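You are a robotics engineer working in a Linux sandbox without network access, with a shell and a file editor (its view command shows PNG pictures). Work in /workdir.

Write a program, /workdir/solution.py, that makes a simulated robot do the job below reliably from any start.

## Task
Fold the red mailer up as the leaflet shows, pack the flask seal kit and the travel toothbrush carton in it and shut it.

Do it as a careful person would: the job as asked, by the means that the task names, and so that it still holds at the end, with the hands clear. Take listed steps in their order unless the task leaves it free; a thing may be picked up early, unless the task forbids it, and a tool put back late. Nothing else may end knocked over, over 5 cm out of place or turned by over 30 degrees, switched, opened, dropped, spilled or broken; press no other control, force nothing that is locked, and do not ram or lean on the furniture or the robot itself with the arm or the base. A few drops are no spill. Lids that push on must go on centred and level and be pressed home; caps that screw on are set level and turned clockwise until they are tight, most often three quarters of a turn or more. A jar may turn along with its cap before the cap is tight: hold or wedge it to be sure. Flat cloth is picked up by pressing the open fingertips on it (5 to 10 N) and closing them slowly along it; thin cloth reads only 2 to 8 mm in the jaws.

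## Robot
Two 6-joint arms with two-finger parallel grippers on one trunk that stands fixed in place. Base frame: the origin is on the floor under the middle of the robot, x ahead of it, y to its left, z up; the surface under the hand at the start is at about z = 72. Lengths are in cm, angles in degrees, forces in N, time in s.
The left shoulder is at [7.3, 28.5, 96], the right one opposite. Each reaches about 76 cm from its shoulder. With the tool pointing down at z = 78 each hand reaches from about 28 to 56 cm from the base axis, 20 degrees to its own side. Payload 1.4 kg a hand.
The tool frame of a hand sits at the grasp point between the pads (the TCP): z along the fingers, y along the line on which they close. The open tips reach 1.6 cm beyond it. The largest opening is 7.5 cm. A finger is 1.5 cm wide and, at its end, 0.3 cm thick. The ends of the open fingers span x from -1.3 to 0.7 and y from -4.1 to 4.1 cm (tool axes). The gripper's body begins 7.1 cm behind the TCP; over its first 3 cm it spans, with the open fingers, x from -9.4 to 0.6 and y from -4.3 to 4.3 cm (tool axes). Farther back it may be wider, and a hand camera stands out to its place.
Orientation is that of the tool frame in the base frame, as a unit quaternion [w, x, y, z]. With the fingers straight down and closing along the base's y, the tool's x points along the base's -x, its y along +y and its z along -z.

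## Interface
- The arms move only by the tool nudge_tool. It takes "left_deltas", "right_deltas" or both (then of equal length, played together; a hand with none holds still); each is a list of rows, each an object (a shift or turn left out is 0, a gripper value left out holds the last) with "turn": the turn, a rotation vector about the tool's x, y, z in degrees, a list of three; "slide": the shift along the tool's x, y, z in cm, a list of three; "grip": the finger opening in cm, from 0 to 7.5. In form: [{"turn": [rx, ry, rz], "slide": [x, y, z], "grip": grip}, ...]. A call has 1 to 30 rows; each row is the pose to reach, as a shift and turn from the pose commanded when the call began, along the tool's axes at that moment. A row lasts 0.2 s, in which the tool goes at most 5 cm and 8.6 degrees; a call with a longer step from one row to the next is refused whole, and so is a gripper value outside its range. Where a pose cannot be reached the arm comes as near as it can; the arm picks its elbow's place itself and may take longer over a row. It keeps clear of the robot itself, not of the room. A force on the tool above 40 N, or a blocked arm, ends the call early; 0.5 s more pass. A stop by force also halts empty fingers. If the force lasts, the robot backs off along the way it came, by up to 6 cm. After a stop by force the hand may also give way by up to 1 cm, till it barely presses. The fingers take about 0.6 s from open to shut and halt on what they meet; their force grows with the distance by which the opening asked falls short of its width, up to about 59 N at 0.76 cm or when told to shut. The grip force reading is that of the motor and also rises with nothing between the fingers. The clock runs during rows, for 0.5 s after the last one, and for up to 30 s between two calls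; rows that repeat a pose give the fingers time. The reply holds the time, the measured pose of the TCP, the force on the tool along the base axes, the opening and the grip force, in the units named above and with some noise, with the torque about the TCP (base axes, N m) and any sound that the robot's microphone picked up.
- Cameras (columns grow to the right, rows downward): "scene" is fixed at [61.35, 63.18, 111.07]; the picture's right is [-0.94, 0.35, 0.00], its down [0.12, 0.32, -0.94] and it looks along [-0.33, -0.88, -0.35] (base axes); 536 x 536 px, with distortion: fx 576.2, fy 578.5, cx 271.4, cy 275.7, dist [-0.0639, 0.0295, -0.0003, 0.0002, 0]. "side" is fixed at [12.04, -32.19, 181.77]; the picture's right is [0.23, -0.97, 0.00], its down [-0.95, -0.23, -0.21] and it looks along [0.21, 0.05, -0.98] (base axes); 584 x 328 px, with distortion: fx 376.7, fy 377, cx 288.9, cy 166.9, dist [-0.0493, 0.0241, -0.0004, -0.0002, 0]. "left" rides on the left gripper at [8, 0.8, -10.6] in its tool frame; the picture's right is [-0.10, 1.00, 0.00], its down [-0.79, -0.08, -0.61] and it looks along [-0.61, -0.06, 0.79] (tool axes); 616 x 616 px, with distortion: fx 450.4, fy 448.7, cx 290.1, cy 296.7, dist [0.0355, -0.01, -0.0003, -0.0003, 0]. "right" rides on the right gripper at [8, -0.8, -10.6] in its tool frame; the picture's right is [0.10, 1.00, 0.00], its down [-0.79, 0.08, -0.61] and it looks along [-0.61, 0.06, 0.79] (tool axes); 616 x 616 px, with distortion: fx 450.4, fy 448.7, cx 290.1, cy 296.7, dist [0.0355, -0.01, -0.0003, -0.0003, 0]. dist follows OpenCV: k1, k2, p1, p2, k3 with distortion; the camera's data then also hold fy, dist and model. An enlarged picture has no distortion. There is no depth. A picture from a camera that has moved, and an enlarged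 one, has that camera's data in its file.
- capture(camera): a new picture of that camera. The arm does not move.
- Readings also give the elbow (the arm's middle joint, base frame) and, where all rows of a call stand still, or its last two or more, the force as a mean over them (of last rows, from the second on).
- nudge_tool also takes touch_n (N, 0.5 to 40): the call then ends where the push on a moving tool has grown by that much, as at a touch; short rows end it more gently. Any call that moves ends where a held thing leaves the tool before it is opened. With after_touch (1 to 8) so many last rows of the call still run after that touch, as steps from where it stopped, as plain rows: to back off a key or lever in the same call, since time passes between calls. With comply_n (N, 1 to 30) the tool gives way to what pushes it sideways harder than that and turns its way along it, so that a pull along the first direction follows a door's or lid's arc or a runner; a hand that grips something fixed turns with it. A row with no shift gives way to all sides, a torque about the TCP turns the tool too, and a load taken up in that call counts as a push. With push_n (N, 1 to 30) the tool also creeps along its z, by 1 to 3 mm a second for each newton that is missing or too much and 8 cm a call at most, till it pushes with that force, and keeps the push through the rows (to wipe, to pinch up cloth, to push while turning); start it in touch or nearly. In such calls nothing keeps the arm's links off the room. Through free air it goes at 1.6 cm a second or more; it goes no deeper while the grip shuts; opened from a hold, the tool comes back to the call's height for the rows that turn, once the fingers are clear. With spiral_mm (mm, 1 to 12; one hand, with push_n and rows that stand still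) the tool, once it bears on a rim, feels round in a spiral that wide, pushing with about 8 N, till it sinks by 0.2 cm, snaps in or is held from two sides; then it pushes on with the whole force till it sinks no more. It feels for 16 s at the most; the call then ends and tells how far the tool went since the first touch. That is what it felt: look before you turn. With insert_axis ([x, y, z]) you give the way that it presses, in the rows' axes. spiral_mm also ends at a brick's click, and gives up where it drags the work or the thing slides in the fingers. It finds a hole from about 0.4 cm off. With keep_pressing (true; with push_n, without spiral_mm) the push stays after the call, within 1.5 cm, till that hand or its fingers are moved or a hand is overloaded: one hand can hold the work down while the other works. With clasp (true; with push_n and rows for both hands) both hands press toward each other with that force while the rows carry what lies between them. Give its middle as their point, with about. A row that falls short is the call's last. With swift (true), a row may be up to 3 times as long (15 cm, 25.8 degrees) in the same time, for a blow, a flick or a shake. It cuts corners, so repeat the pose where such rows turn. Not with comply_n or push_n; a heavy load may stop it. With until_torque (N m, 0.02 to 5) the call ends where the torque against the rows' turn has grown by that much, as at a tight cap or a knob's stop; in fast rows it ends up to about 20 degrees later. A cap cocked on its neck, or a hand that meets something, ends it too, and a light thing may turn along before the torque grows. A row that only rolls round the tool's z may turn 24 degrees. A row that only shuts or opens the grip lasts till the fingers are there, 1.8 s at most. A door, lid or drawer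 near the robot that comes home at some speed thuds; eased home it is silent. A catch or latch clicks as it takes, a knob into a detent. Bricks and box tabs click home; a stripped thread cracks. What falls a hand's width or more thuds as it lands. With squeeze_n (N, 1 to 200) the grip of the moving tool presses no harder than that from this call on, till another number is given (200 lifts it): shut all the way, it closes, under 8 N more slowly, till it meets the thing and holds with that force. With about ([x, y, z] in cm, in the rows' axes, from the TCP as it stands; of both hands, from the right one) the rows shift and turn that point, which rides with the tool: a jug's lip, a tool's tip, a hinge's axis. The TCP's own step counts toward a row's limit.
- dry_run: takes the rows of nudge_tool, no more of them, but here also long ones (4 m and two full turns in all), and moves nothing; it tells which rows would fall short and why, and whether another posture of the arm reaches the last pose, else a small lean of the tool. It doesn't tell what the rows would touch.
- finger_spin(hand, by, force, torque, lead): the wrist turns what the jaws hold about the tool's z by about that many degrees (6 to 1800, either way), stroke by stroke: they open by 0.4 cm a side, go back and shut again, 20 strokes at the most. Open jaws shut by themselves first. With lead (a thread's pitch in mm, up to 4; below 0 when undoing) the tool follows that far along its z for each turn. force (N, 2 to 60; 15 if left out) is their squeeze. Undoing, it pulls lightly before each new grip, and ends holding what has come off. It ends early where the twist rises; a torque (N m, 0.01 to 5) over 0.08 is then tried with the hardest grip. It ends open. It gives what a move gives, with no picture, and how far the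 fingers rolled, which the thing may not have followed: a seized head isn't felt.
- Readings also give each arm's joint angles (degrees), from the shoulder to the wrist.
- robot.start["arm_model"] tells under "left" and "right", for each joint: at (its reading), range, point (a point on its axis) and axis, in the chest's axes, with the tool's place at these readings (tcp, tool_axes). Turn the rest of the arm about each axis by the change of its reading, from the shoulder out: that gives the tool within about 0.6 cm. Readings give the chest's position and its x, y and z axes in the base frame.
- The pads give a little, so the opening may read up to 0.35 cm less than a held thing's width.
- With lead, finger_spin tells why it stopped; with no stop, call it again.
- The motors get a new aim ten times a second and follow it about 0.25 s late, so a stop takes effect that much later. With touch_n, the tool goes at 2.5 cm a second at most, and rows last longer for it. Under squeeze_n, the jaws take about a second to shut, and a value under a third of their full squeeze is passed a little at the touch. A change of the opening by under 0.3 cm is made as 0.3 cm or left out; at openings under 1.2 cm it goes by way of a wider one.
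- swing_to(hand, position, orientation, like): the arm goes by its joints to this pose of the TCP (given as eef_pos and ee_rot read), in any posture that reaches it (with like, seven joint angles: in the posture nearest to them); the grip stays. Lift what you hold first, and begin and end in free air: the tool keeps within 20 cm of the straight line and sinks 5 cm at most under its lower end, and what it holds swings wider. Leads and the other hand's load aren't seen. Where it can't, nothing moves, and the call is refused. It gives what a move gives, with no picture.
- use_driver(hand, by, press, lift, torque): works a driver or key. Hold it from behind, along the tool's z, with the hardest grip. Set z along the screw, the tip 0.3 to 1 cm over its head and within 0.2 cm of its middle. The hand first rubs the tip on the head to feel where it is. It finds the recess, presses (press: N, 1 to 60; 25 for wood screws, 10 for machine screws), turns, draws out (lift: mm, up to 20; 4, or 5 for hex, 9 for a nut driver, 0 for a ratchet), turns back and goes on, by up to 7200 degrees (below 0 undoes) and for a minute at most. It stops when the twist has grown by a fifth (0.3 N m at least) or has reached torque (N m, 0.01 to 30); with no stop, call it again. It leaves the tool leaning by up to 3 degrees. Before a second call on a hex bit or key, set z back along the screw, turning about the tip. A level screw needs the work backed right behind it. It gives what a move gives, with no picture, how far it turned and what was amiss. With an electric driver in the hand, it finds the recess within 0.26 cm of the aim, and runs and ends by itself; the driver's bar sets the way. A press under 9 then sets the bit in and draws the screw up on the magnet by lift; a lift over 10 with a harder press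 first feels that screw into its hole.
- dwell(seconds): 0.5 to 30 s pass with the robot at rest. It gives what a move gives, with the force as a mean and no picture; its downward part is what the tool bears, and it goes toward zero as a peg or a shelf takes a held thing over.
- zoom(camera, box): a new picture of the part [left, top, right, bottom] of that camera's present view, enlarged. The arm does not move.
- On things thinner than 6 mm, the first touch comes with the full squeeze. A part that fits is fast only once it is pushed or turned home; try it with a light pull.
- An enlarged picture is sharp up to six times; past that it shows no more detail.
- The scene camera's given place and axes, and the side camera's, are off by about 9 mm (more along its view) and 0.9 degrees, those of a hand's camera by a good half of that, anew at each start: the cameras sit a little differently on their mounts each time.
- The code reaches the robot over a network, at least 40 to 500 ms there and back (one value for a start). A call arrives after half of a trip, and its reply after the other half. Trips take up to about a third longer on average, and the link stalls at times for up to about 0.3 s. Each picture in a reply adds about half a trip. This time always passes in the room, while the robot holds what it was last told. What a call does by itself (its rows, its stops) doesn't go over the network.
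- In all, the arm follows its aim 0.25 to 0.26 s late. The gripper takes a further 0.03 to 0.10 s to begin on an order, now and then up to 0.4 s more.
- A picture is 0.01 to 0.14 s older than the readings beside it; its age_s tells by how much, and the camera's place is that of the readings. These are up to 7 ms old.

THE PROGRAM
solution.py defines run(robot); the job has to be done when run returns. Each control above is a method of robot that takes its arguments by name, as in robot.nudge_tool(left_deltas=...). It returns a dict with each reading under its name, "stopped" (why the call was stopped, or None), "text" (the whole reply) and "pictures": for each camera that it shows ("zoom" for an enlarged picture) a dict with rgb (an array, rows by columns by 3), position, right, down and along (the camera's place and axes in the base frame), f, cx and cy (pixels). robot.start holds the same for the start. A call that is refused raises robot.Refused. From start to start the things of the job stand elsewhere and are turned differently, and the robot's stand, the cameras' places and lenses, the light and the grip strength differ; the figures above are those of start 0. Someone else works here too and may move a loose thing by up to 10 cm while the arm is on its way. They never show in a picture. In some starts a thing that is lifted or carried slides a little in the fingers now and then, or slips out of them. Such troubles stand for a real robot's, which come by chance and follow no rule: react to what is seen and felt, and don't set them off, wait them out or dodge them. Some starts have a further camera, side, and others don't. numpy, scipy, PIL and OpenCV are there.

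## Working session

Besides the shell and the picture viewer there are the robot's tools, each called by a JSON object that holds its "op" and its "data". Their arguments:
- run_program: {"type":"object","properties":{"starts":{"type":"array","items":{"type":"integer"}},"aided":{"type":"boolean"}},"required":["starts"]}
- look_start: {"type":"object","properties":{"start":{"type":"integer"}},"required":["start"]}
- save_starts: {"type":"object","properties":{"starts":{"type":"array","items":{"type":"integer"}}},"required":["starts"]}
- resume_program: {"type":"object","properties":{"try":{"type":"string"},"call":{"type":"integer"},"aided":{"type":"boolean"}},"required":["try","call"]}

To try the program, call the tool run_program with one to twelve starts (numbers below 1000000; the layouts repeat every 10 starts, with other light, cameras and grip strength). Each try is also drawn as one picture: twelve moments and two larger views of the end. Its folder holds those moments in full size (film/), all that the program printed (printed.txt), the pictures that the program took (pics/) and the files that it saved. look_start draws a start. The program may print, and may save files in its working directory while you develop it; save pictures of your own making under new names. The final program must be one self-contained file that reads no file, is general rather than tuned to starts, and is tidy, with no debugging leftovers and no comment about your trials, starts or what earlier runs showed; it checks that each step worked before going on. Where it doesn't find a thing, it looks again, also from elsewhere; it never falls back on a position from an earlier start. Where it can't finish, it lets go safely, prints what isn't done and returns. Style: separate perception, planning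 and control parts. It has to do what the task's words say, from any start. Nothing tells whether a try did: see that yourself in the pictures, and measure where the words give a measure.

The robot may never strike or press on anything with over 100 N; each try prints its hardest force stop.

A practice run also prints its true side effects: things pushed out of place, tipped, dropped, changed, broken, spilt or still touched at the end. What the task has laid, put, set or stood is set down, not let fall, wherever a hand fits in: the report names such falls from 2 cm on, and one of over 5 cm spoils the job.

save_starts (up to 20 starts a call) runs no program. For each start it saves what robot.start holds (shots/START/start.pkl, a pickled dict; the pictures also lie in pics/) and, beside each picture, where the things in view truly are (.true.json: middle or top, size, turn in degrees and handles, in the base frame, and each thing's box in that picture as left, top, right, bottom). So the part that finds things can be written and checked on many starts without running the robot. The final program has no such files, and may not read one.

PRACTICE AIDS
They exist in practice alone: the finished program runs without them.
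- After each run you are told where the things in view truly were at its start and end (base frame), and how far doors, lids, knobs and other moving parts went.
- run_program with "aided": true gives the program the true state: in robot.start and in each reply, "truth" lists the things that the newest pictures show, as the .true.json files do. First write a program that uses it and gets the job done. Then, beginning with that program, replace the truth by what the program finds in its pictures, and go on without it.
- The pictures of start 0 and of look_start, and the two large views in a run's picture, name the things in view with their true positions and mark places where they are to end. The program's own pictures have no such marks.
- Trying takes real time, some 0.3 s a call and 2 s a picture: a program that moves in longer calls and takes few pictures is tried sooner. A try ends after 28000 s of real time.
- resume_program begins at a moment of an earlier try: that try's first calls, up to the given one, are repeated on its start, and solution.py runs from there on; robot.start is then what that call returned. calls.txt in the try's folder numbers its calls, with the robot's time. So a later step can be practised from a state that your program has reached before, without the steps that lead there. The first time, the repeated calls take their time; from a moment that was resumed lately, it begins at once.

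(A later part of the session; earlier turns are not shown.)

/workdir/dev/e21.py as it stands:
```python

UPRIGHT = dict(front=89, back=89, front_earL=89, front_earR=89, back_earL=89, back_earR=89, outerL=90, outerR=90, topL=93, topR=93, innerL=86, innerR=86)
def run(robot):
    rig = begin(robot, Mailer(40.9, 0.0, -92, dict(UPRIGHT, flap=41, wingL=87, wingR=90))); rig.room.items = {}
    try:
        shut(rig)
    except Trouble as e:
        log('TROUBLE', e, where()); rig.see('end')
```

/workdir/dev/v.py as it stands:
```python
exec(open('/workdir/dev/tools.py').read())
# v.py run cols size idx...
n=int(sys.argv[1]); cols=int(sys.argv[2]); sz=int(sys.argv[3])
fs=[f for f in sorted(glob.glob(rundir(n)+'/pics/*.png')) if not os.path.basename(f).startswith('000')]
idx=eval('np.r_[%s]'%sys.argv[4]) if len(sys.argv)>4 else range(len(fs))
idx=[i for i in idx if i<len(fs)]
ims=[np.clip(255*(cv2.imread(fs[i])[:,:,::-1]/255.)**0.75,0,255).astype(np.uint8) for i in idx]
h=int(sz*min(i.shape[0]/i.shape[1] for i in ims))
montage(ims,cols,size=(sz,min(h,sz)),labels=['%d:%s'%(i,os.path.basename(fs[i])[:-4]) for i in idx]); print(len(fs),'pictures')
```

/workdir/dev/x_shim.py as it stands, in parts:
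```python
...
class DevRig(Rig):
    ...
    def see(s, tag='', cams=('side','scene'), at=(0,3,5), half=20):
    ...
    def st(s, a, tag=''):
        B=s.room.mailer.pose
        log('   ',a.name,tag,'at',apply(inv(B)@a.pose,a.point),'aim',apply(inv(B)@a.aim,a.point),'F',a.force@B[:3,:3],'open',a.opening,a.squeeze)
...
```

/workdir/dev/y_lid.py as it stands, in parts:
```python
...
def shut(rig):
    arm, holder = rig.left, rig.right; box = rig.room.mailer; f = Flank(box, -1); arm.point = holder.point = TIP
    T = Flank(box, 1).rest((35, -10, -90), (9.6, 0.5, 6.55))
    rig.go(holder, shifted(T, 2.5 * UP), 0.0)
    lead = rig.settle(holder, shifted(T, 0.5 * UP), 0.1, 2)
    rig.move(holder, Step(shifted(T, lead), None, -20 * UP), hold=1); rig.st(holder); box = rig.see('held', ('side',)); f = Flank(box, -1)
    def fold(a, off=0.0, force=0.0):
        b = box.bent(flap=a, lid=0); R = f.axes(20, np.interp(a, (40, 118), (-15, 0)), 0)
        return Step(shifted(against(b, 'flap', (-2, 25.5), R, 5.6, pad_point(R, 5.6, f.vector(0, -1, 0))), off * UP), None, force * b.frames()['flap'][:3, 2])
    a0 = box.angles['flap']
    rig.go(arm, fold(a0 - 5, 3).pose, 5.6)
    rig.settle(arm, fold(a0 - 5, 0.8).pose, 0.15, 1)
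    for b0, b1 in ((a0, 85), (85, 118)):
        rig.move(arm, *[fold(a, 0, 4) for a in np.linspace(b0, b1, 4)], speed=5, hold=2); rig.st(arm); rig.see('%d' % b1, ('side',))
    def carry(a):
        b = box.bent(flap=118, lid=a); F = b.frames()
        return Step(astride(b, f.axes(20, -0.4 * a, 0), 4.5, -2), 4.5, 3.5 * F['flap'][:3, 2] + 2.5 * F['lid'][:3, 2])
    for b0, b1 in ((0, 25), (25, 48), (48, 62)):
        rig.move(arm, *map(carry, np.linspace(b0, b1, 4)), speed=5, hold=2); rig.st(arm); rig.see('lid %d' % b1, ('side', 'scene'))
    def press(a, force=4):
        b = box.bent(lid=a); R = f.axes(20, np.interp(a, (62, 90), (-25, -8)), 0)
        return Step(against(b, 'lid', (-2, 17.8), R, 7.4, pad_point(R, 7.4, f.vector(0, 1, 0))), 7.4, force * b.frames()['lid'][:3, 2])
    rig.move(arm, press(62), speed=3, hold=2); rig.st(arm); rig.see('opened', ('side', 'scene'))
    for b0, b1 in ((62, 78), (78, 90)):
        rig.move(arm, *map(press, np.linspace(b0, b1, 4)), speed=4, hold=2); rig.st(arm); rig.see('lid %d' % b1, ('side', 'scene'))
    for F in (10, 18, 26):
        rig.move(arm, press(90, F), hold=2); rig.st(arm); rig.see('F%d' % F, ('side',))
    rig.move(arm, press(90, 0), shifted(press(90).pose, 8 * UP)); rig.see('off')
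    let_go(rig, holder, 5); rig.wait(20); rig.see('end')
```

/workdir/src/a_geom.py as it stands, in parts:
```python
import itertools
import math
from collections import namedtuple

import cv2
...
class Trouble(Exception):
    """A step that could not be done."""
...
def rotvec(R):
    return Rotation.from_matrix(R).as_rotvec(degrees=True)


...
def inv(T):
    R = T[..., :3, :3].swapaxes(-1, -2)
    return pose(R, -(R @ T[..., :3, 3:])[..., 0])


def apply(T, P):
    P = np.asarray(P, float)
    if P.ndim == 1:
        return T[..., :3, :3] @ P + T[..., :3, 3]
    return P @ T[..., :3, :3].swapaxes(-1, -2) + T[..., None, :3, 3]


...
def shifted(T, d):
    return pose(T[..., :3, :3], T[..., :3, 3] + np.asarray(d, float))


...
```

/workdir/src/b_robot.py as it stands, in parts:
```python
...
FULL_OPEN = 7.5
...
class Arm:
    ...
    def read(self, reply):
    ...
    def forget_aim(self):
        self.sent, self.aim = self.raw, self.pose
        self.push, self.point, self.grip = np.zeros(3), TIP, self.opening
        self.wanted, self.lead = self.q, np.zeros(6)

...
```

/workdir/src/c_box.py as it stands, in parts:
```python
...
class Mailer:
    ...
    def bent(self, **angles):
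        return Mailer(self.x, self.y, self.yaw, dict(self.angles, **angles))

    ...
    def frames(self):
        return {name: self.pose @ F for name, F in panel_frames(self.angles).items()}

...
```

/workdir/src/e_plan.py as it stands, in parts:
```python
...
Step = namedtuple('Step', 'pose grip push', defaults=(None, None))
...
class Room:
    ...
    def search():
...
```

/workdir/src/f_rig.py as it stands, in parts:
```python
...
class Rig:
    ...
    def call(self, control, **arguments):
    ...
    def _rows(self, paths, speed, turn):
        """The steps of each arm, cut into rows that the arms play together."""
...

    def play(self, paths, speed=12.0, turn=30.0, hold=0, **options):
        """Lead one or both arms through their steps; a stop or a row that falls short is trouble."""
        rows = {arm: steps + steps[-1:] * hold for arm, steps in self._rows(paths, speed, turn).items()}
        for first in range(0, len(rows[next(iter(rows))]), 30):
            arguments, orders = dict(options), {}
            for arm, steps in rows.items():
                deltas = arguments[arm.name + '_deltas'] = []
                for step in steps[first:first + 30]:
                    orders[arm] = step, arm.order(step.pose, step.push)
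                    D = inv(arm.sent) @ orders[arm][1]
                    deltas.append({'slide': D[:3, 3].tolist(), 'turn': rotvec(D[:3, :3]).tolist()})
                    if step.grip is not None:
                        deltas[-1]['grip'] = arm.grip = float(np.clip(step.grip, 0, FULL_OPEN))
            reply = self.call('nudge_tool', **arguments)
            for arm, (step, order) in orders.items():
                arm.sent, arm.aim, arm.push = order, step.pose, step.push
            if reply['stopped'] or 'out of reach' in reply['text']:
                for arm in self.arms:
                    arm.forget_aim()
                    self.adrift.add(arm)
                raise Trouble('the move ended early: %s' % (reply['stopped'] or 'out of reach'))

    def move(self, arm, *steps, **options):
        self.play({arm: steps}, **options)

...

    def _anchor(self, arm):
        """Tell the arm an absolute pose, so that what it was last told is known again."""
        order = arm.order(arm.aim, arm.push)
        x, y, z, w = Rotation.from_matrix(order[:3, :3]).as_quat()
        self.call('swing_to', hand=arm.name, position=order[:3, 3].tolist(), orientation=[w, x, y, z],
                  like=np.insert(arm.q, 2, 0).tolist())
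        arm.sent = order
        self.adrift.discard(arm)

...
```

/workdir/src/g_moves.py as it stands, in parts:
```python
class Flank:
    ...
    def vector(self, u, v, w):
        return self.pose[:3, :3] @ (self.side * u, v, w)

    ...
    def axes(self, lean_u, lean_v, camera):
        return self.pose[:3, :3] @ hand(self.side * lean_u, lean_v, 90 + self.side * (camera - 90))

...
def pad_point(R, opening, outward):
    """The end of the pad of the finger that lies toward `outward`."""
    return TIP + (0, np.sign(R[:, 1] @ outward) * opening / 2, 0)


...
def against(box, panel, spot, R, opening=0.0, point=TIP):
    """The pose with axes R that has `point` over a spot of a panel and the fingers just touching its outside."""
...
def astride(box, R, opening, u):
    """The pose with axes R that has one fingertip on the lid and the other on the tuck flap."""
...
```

View /tmp/a.png

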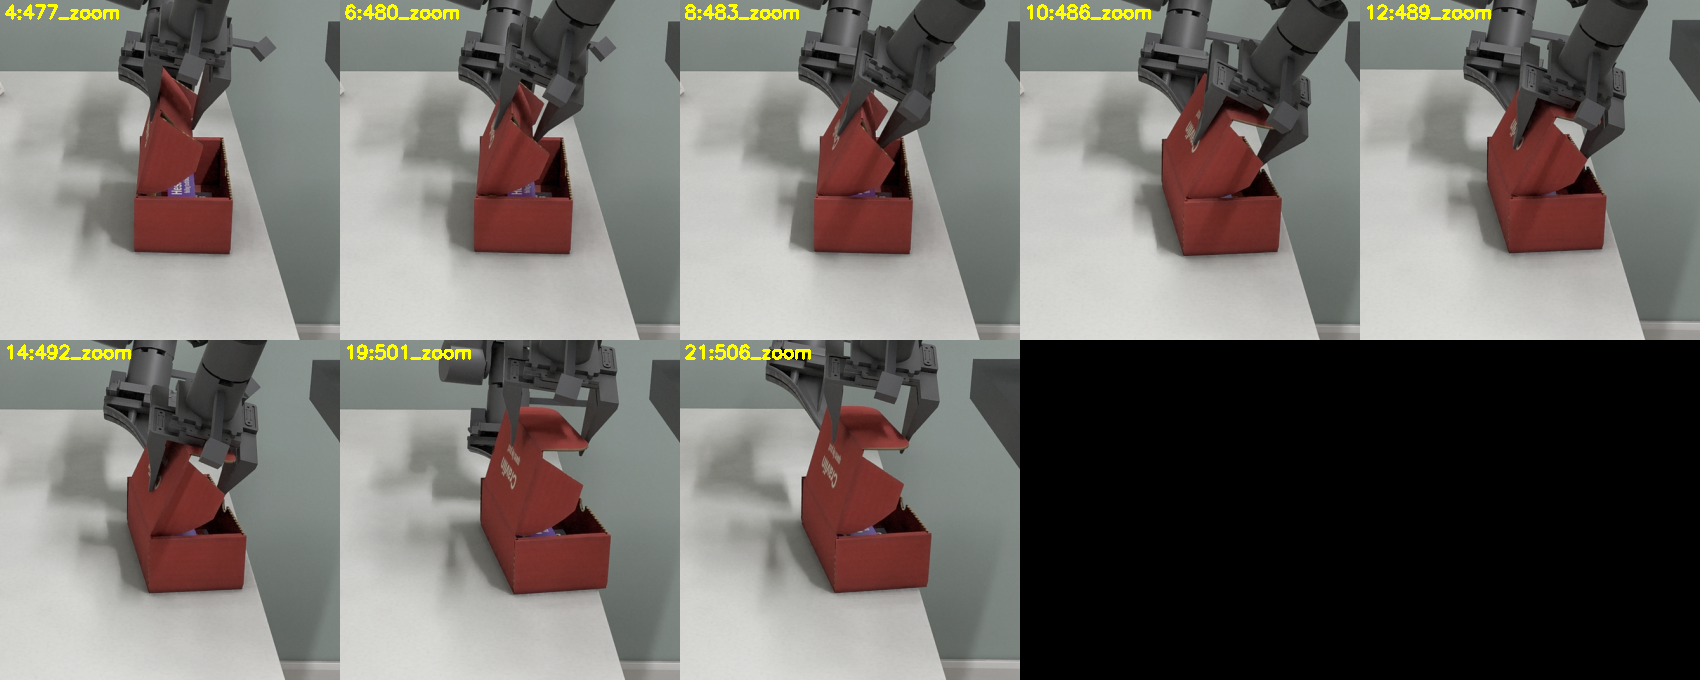

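```bash
cd /workdir; python3 - <<'EOF'
s=open('src/f_rig.py').read()
s=s.replace('''    def _anchor(self, arm):''','''    def track(self, arm, steps, lead=(0, 0, 0), limit=2.5, tolerance=0.3, **options):
        """Go through the steps one by one, leading the aim by what the working point has been falling short."""
        lead = np.array(lead, float)
        for step in steps:
            for _ in range(3):
                self.move(arm, step._replace(pose=shifted(step.pose, lead)), hold=1, **options)
                miss = apply(step.pose, arm.point) - apply(arm.pose, arm.point)
                lead += 0.7 * miss
                lead *= min(1, limit / np.linalg.norm(lead))
                if np.linalg.norm(miss) < tolerance:
                    break
        return lead

    def _anchor(self, arm):''')
s=s.replace("lead *= min(1, limit / np.linalg.norm(lead))","lead *= limit / max(limit, np.linalg.norm(lead))")
open('src/f_rig.py','w').write(s)
s=open('dev/y_lid.py').read()
i=s.index("    def carry(a):"); j=s.index("    for F in (10, 18, 26):")
s=s[:i]+'''    def carry(a):
        b = box.bent(flap=118, lid=a); F = b.frames()
        return Step(astride(b, f.axes(20, -0.45 * a, 0), 4.5, -2), 4.5, 2.5 * F['flap'][:3, 2] + 4 * F['lid'][:3, 2])
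    lead = (0, 0, 0)
    for A in ((6, 15), (25, 35), (44, 52), (58, 63)):
        lead = rig.track(arm, map(carry, A), lead, speed=5); rig.st(arm, lead); rig.see('lid %d' % A[1], ('side', 'scene'))
    def press(a, force=4):
        b = box.bent(lid=a); R = f.axes(20, np.interp(a, (63, 90), (-28, -8)), 0)
        return Step(against(b, 'lid', (-2, 17.8), R, 7.4, pad_point(R, 7.4, f.vector(0, 1, 0))), 7.4, force * b.frames()['lid'][:3, 2])
    lead = rig.track(arm, [press(65)], lead / 2, speed=3); rig.st(arm, lead); rig.see('opened', ('side', 'scene'))
    for A in ((72, 80), (88,)):
        lead = rig.track(arm, map(press, A), lead, speed=4); rig.st(arm, lead); rig.see('lid %d' % A[-1], ('side', 'scene'))
'''+s[j:]
open('dev/y_lid.py','w').write(s)
EOF
cat > dev/l3 <<'EOF'
#!/bin/bash
/workdir/dev/lg $2 | sed 's/be[LR]=[0-9]* //g; s/fe[LR]=[0-9]* //g; s/inner[LR]=[0-9]*//g; s/outer[LR]=[0-9]*//g; s/top[LR]=[0-9]*//g; s/  */ /g' | cut -c1-150 | tail -n +${1:-1}
EOF
chmod +x dev/l3
dev/mk2.sh dev/y_items.py dev/y_drag.py dev/y_walls.py dev/y_ears.py dev/y_side.py dev/y_lid.py dev/e21.py && python3 dev/mock2.py 4 100000 | grep '!!\|TROU\|ok\|mock\|carry'
```

```text
ok 64 calls 90 s robot 6 s cpu
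```

{"op": "resume_program", "data": {"try": "057_start4", "call": 406, "aided": true}}

```text
start 4: the program ran to its end; ended at 806 s after 18 calls; force stops 0; side effects: spares mailer lid is still touched; spares mailer flap is still touched; picture: runs/059_start4/film.png
truly, at the start (base frame, cm): red mailer middle [45.6, 6.1, 72.1], turned -102.0 degrees; flask seal kit middle [56.2, 40.2, 72.9], turned -168.0 degrees; red mailer inside top [46.0, 6.0, 72.3], turned -102.0 degrees; travel toothbrush carton middle [52.6, -21.5, 72.9], turned -156.0 degrees; red mailer right inner wall middle [41.3, -13.3, 72.1], turned to -0.0 degrees (shut 90.0, open 0.0); red mailer right wall top middle [42.0, -10.0, 72.1], turned to -0.0 degrees (shut 90.0, open 0.0); red mailer left inner wall middle [49.9, 25.5, 72.1], turned to -0.0 degrees (shut 90.0, open 0.0)
truly, at the end (base frame, cm): red mailer middle [40.7, 0.1, 72.1], turned -91.0 degrees; flask seal kit middle [40.7, 0.2, 73.2], turned 179.0 degrees; red mailer inside top [41.1, 0.1, 72.3], turned -91.0 degrees; travel toothbrush carton middle [40.7, 0.1, 75.0], turned -90.0 degrees; red mailer right wall top middle [40.5, -9.5, 78.4], turned to 94.0 degrees (shut 90.0, open 0.0); red mailer tuck flap middle [42.3, 0.0, 86.5], turned to 124.0 degrees (shut 90.0, open 0.0); red mailer right lid wing middle [42.6, -8.7, 83.1], turned to 90.0 degrees (shut 90.0, open 0.0); red mailer right outer wall middle [40.5, -9.8, 75.3], turned to 89.6 degrees (shut 90.0, open 0.0); red mailer right inner wall middle [40.5, -9.1, 75.3], turned to 85.4 degrees (shut 90.0, open 0.0); red mailer lid middle [45.0, 0.0, 83.4], turned to 6.4 degrees (shut 90.0, open 0.0); red mailer right back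 ear middle [43.4, -9.5, 75.1], turned to 89.5 degrees (shut 90.0, open 0.0); red mailer right front ear middle [37.6, -9.4, 75.2], turned to 89.4 degrees (shut 90.0, open 0.0); red mailer left lid wing middle [42.8, 8.9, 83.1], turned to 86.6 degrees (shut 90.0, open 0.0); red mailer left wall top middle [40.8, 9.6, 78.4], turned to 93.2 degrees (shut 90.0, open 0.0); red mailer back wall middle [45.7, 0.0, 75.3], turned to 91.2 degrees (shut 90.0, open 0.0); red mailer front wall middle [35.5, 0.1, 75.3], turned to 89.4 degrees (shut 90.0, open 0.0)
truly, parts that move: red mailer right inner wall turns from 90 (shut) to 0 (open) degrees: -0 at the start, -0 to 85.4 on the way, 85.4 at the end; red mailer right wall top turns from 90 (shut) to 0 (open) degrees: -0 at the start, -0 to 94.2 on the way, 94 at the end; red mailer left inner wall turns from 90 (shut) to 0 (open) degrees: -0 at the start, -0 to 86.1 on the way, 86.1 at the end; red mailer right front ear turns from 90 (shut) to 0 (open) degrees: 89.4 at the start, 89.4 to 89.9 on the way, 89.4 at the end; red mailer right outer wall turns from 90 (shut) to 0 (open) degrees: 89.6 at the start, 89.6 to 90.4 on the way, 89.6 at the end; red mailer right lid wing turns from 90 (shut) to 0 (open) degrees: 90 at the start, 90 to 90 on the way, 90 at the end; red mailer tuck flap turns from 90 (shut) to 0 (open) degrees: 40.9 at the start, 40.9 to 124 on the way, 124 at the end; red mailer left lid wing turns from 90 (shut) to 0 (open) degrees: 86.6 at the start, 86.6 to 86.6 on the way, 86.6 at the end
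```

```bash
cd /workdir; dev/l3 7; python3 dev/v.py 59 4 340 '6,8,10,12,14,16,21,23'
```

```text
 left at [-2.34, 4.18, 15.02] aim [-2.0, 4.3, 14.57] F [-3.21, -7.46, 4.14] open 5.64 0.1
#15 118 box 40.9 0.0 -92 back=91 flap=117 front=89 lid=7 wingL=87 wingR=90
>> 16 stopped in row 4 (left hand): the held thing left the tool; the commanded pose is now the measured one
stopped stopped in row 4 (left hand): the held thing left the tool; the commanded pose is now the measured one
TROUBLE the move ended early: stopped in row 4 (left hand): the held thing left the tool; the commanded pose is now the measured one [('run', 1278), (
#18 end box 40.7 0.1 -91 back=91 flap=124 front=89 lid=6 wingL=87 wingR=90Traceback (most recent call last):
  File "/workdir/dev/v.py", line 8, in <module>
    h=int(sz*min(i.shape[0]/i.shape[1] for i in ims))
             ~~~^^^^^^^^^^^^^^^^^^^^^^^^^^^^^^^^^^^^
ValueError: min() iterable argument is empty
```

View /tmp/a.png

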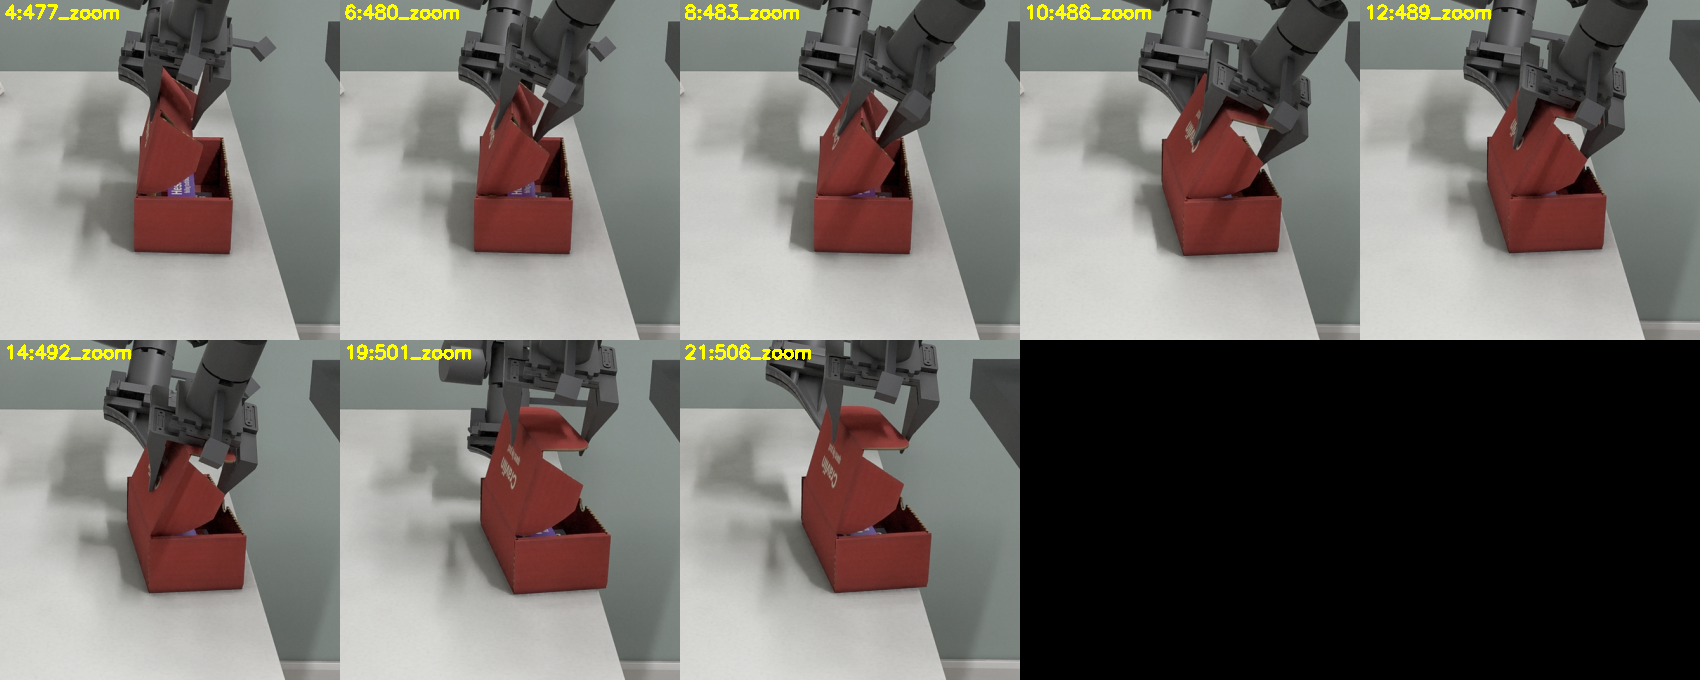

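```bash
cd /workdir; python3 - <<'EOF'
s=open('src/f_rig.py').read()
i=s.index("    def play("); j=s.index("    def move(")
s=s[:i]+'''    def _send(self, rows, options):
        """One call; returns the reply. Any stop makes the robot forget what both arms were told."""
        arguments, orders = dict(options), {}
        for arm, steps in rows.items():
            deltas = arguments[arm.name + '_deltas'] = []
            for step in steps:
                orders[arm] = step, arm.order(step.pose, step.push)
                D = inv(arm.sent) @ orders[arm][1]
                deltas.append({'slide': D[:3, 3].tolist(), 'turn': rotvec(D[:3, :3]).tolist()})
                if step.grip is not None:
                    deltas[-1]['grip'] = arm.grip = float(np.clip(step.grip, 0, FULL_OPEN))
        reply = self.call('nudge_tool', **arguments)
        for arm, (step, order) in orders.items():
            arm.sent, arm.aim, arm.push = order, step.pose, step.push
        return reply['stopped'] or ('out of reach' if 'out of reach' in reply['text'] else None)

    def play(self, paths, speed=12.0, turn=30.0, hold=0, slips=2, **options):
        """Lead one or both arms through their steps; card may slip in the fingers, any other stop is trouble."""
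        rows = {arm: steps + steps[-1:] * hold for arm, steps in self._rows(paths, speed, turn).items()}
        for first in range(0, len(rows[next(iter(rows))]), 30):
            stop = self._send({arm: steps[first:first + 30] for arm, steps in rows.items()}, options)
            if not stop:
                continue
            waiting = {arm: [Step(arm.aim, None, arm.push)] for arm in self.arms if arm not in rows}
            for arm in self.arms:
                arm.forget_aim()
                self.adrift.add(arm)
            row = re.search(r'row (\\d+).*left the tool', stop)
            if not (row and slips):
                raise Trouble('the move ended early: %s' % stop)
            if waiting:
                self.play(waiting, slips=0)
            rest = {arm: steps[first + int(row.group(1)) - 1:] for arm, steps in rows.items()}
            return self.play(rest, speed, turn, 1, slips - 1, **options)

'''+s[j:]
open('src/f_rig.py','w').write(s)
s=open('src/a_geom.py').read()
s=s.replace("import math\n","import math\nimport re\n"); open('src/a_geom.py','w').write(s)
s=open('dev/y_lid.py').read()
s=s.replace("5.6","5.0").replace("f.axes(20, -0.45 * a, 0), 4.5, -2), 4.5,","f.axes(20, -0.45 * a, 0), 5.0, -2), None,").replace("(-28, -8)","(-15, -5)").replace("(-2, 17.8)","(-2, 18.0)")
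open('dev/y_lid.py','w').write(s)
EOF
dev/mk2.sh dev/y_items.py dev/y_drag.py dev/y_walls.py dev/y_ears.py dev/y_side.py dev/y_lid.py dev/e21.py && python3 dev/mock2.py 4 100000 | grep '!!\|TROU\|ok\|mock\|carry'
```

```text
ok 64 calls 90 s robot 7 s cpu
```

{"op": "resume_program", "data": {"try": "057_start4", "call": 406, "aided": true}}

```text
start 4: the program ran to its end; ended at 872 s after 76 calls; force stops 0; side effects: spares mailer flap is still touched; picture: runs/060_start4/film.png
truly, at the start (base frame, cm): red mailer middle [45.6, 6.1, 72.1], turned -102.0 degrees; flask seal kit middle [56.2, 40.2, 72.9], turned -168.0 degrees; red mailer inside top [46.0, 6.0, 72.3], turned -102.0 degrees; travel toothbrush carton middle [52.6, -21.5, 72.9], turned -156.0 degrees; red mailer right inner wall middle [41.3, -13.3, 72.1], turned to -0.0 degrees (shut 90.0, open 0.0); red mailer right wall top middle [42.0, -10.0, 72.1], turned to -0.0 degrees (shut 90.0, open 0.0); red mailer left inner wall middle [49.9, 25.5, 72.1], turned to -0.0 degrees (shut 90.0, open 0.0)
truly, at the end (base frame, cm): red mailer middle [36.4, 0.5, 72.1], turned -90.0 degrees; flask seal kit middle [36.9, 0.5, 73.2], turned -178.0 degrees; red mailer inside top [36.8, 0.5, 72.3], turned -90.0 degrees; travel toothbrush carton middle [37.2, 0.4, 75.0], turned -89.0 degrees; red mailer tuck flap middle [35.4, 0.5, 88.0], turned to 67.8 degrees (shut 90.0, open 0.0); red mailer right lid wing middle [37.7, -8.2, 82.4], turned to 89.9 degrees (shut 90.0, open 0.0); red mailer lid middle [39.9, 0.5, 83.2], turned to 19.4 degrees (shut 90.0, open 0.0); red mailer right wall top middle [36.4, -9.0, 78.4], turned to 93.9 degrees (shut 90.0, open 0.0); red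 mailer left lid wing middle [37.8, 9.3, 82.4], turned to 86.6 degrees (shut 90.0, open 0.0); red mailer right back ear middle [39.3, -9.0, 75.2], turned to 89.4 degrees (shut 90.0, open 0.0); red mailer right outer wall middle [36.4, -9.4, 75.3], turned to 89.6 degrees (shut 90.0, open 0.0); red mailer right inner wall middle [36.4, -8.7, 75.3], turned to 85.5 degrees (shut 90.0, open 0.0); red mailer left wall top middle [36.4, 10.0, 78.4], turned to 93.1 degrees (shut 90.0, open 0.0); red mailer right front ear middle [33.5, -9.0, 75.2], turned to 89.4 degrees (shut 90.0, open 0.0); red mailer front wall middle [31.3, 0.5, 75.3], turned to 89.5 degrees (shut 90.0, open 0.0); red mailer back wall middle [41.6, 0.5, 75.3], turned to 90.0 degrees (shut 90.0, open 0.0)
truly, parts that move: red mailer right inner wall turns from 90 (shut) to 0 (open) degrees: -0 at the start, -0 to 85.5 on the way, 85.5 at the end; red mailer right wall top turns from 90 (shut) to 0 (open) degrees: -0 at the start, -0 to 94.2 on the way, 93.9 at the end; red mailer left inner wall turns from 90 (shut) to 0 (open) degrees: -0 at the start, -0 to 86.2 on the way, 86.2 at the end; red mailer right front ear turns from 90 (shut) to 0 (open) degrees: 89.4 at the start, 89.4 to 90 on the way, 89.4 at the end; red mailer right outer wall turns from 90 (shut) to 0 (open) degrees: 89.6 at the start, 89.6 to 90.4 on the way, 89.6 at the end; red mailer right lid wing turns from 90 (shut) to 0 (open) degrees: 90 at the start, 89.9 to 90 on the way, 89.9 at the end; red mailer tuck flap turns from 90 (shut) to 0 (open) degrees: 40.9 at the start, 40.9 to 128.2 on the way, 67.8 at the end; red mailer left lid wing turns from 90 (shut) to 0 (open) degrees: 86.6 at the start, 86.6 to 88.1 on the way,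 86.6 at the end
```

```bash
cd /workdir; dev/l3 7; python3 dev/v.py 60 4 340 '6,8,10,12,14,16,21,23'
```

```text
 left at [-2.29, 3.98, 15.1] aim [-2.0, 4.0, 14.57] F [-2.83, -6.52, 4.35] open 5.04 0.9
#15 118 box 40.9 0.0 -92 back=91 flap=117 front=89 lid=7 wingL=87 wingR=90
 left [1.7, -0.54, 0.8] at [-2.12, 1.38, 12.82] aim [-1.6, 3.06, 13.62] F [1.16, 1.04, 2.0] open 4.97 0.4
#21 lid 15 box 40.8 0.0 -92 back=91 flap=123 lid=10 wingL=87 wingR=90
 left [-1.87, -0.48, -0.93] at [-2.03, 0.31, 11.29] aim [-1.47, -1.73, 10.23] F [-1.55, 4.35, 4.5] open 5.06 6.3
#29 lid 35 box 40.8 0.0 -92 back=91 flap=122 front=90 lid=21 wingL=87 wingR=90
 left [-1.98, -0.01, -1.53] at [-1.96, -0.37, 9.55] aim [-1.88, -3.04, 7.49] F [-0.63, 0.88, 3.8] open 5.04 5.1
#37 lid 52 box 40.8 0.0 -92 flap=126 front=90 lid=36 wingL=87 wingR=90
 left [-1.81, 0.27, -1.71] at [-1.88, -0.52, 8.64] aim [-2.19, -3.14, 6.16] F [-1.41, 0.35, 7.3] open 5.04 4.8
#45 lid 63 box 40.8 0.0 -92 flap=128 front=90 lid=44 wingL=88 wingR=90
 left [-2.11, 0.34, -1.29] at [-1.57, -3.74, 8.98] aim [-1.96, -6.21, 7.42] F [1.02, 2.34, 4.1] open 7.24 3.6
#50 opened box 38.7 0.0 -86 flap=73 front=90 lid=37 wingL=88 wingR=90
 left [-2.07, 0.56, -1.29] at [-1.73, -1.0, 8.25] aim [-2.91, -4.37, 6.1] F [-1.33, 2.5, 6.0] open 7.23 3.6
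#58 lid 80 box 38.0 -0.1 -87 back=91 flap=88 front=90 lid=31 wingL=87 wingR=90
 left [-2.09, 0.55, -1.26] at [-1.71, 0.01, 7.84] aim [-2.96, -3.9, 5.45] F [-0.86, -1.06, 8.6] open 7.23 2.6
#63 lid 88 box 38.0 -0.1 -87 back=91 flap=93 front=90 lid=29 wingL=87 wingR=90
 left at [-2.06, 0.69, 7.96] aim [-2.32, -1.86, 6.54] F [-3.59, -4.09, 13.21] open 7.23 3.1
 tilt 3 [38.0, -0.1, 72.4]
#65 F10 box 38.0 -0.1 -87 back=91 flap=94 front=90 lid=28 wingL=87
 left at [-2.18, 1.46, 7.63] aim [-2.32, -1.86, 6.54] F [-0.15, -0.41, 17.88] open 7.24 3.7
 tilt 11 [38.1, 0.0, 73.2]
#67 F18 box 38.1 0.0 -88 back=90 flap=94 front=90 lid=39 wingL=88
 left at [-2.39, 2.02, 6.95] aim [-2.19, -2.01, 6.54] F [-0.44, 0.22, 21.14] open 7.25 4.3
 tilt 17 [38.2, 0.0, 73.7]
#69 F26 box 38.2 0.0 -88 back=87 flap=94 front=90 lid=51 wingL=88
#72 off box 36.4 0.4 -90 back=90 flap=69 front=90 lid=20 wingL=87 wingR=90
#76 end box 36.4 0.5 -90 back=90 flap=68 front=90 lid=19 wingL=87 wingR=90
24 pictures
```

View /tmp/a.png

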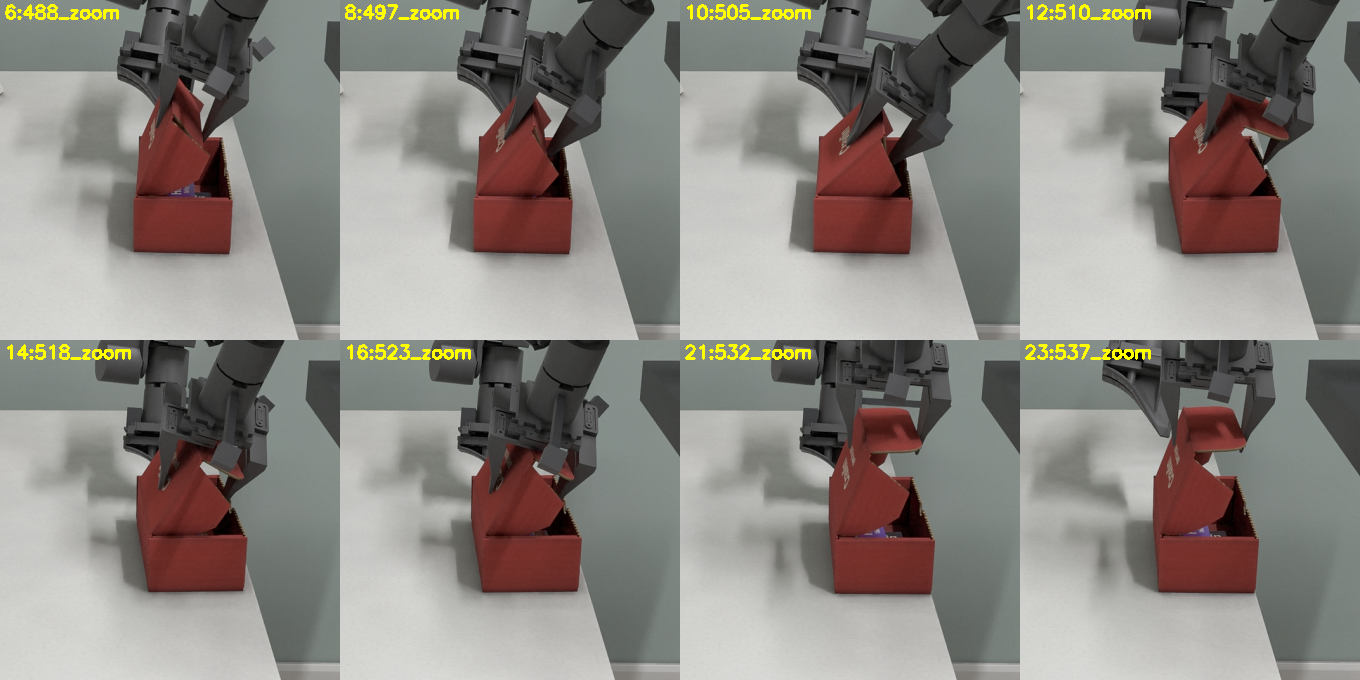

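```bash
cd /workdir; ls; ls dev src; wc -l src/*.py dev/y_*.py dev/x_*.py
```

```text
__pycache__
dev
mont.py
pics
runs
shots
solution.py
src
start0
summ.py
dev:
a1.py
a2.py
a3.py
a4.py
base0.py
cam.py
e1.py
e10.py
e11.py
e12.py
e13.py
e14.py
e15.py
e16.py
e17.py
e18.py
e19.py
e2.py
e20.py
e21.py
e3.py
e4.py
e5.py
e6.py
e7.py
e8.py
e9.py
geo.py
l2
l3
lg
lib_body.py
lib_box.py
lib_exp.py
lib_fit0.py
lib_geom.py
mk.sh
mk2.sh
mock.py
mock2.py
rect.py
s4.py
t_chk.py
t_dp.py
t_dp2.py
t_env.py
tools.py
v.py
x_pic.py
x_shim.py
y_drag.py
y_ears.py
y_items.py
y_lid.py
y_side.py
y_walls.py

src:
a_geom.py
b_robot.py
c_box.py
e_plan.py
f_rig.py
g_moves.py
  116 src/a_geom.py
  189 src/b_robot.py
   93 src/c_box.py
  103 src/e_plan.py
  136 src/f_rig.py
  206 src/g_moves.py
   29 dev/y_drag.py
   30 dev/y_ears.py
   36 dev/y_items.py
   86 dev/y_lid.py
   70 dev/y_side.py
   93 dev/y_walls.py
   37 dev/x_pic.py
   57 dev/x_shim.py
 1281 total
```

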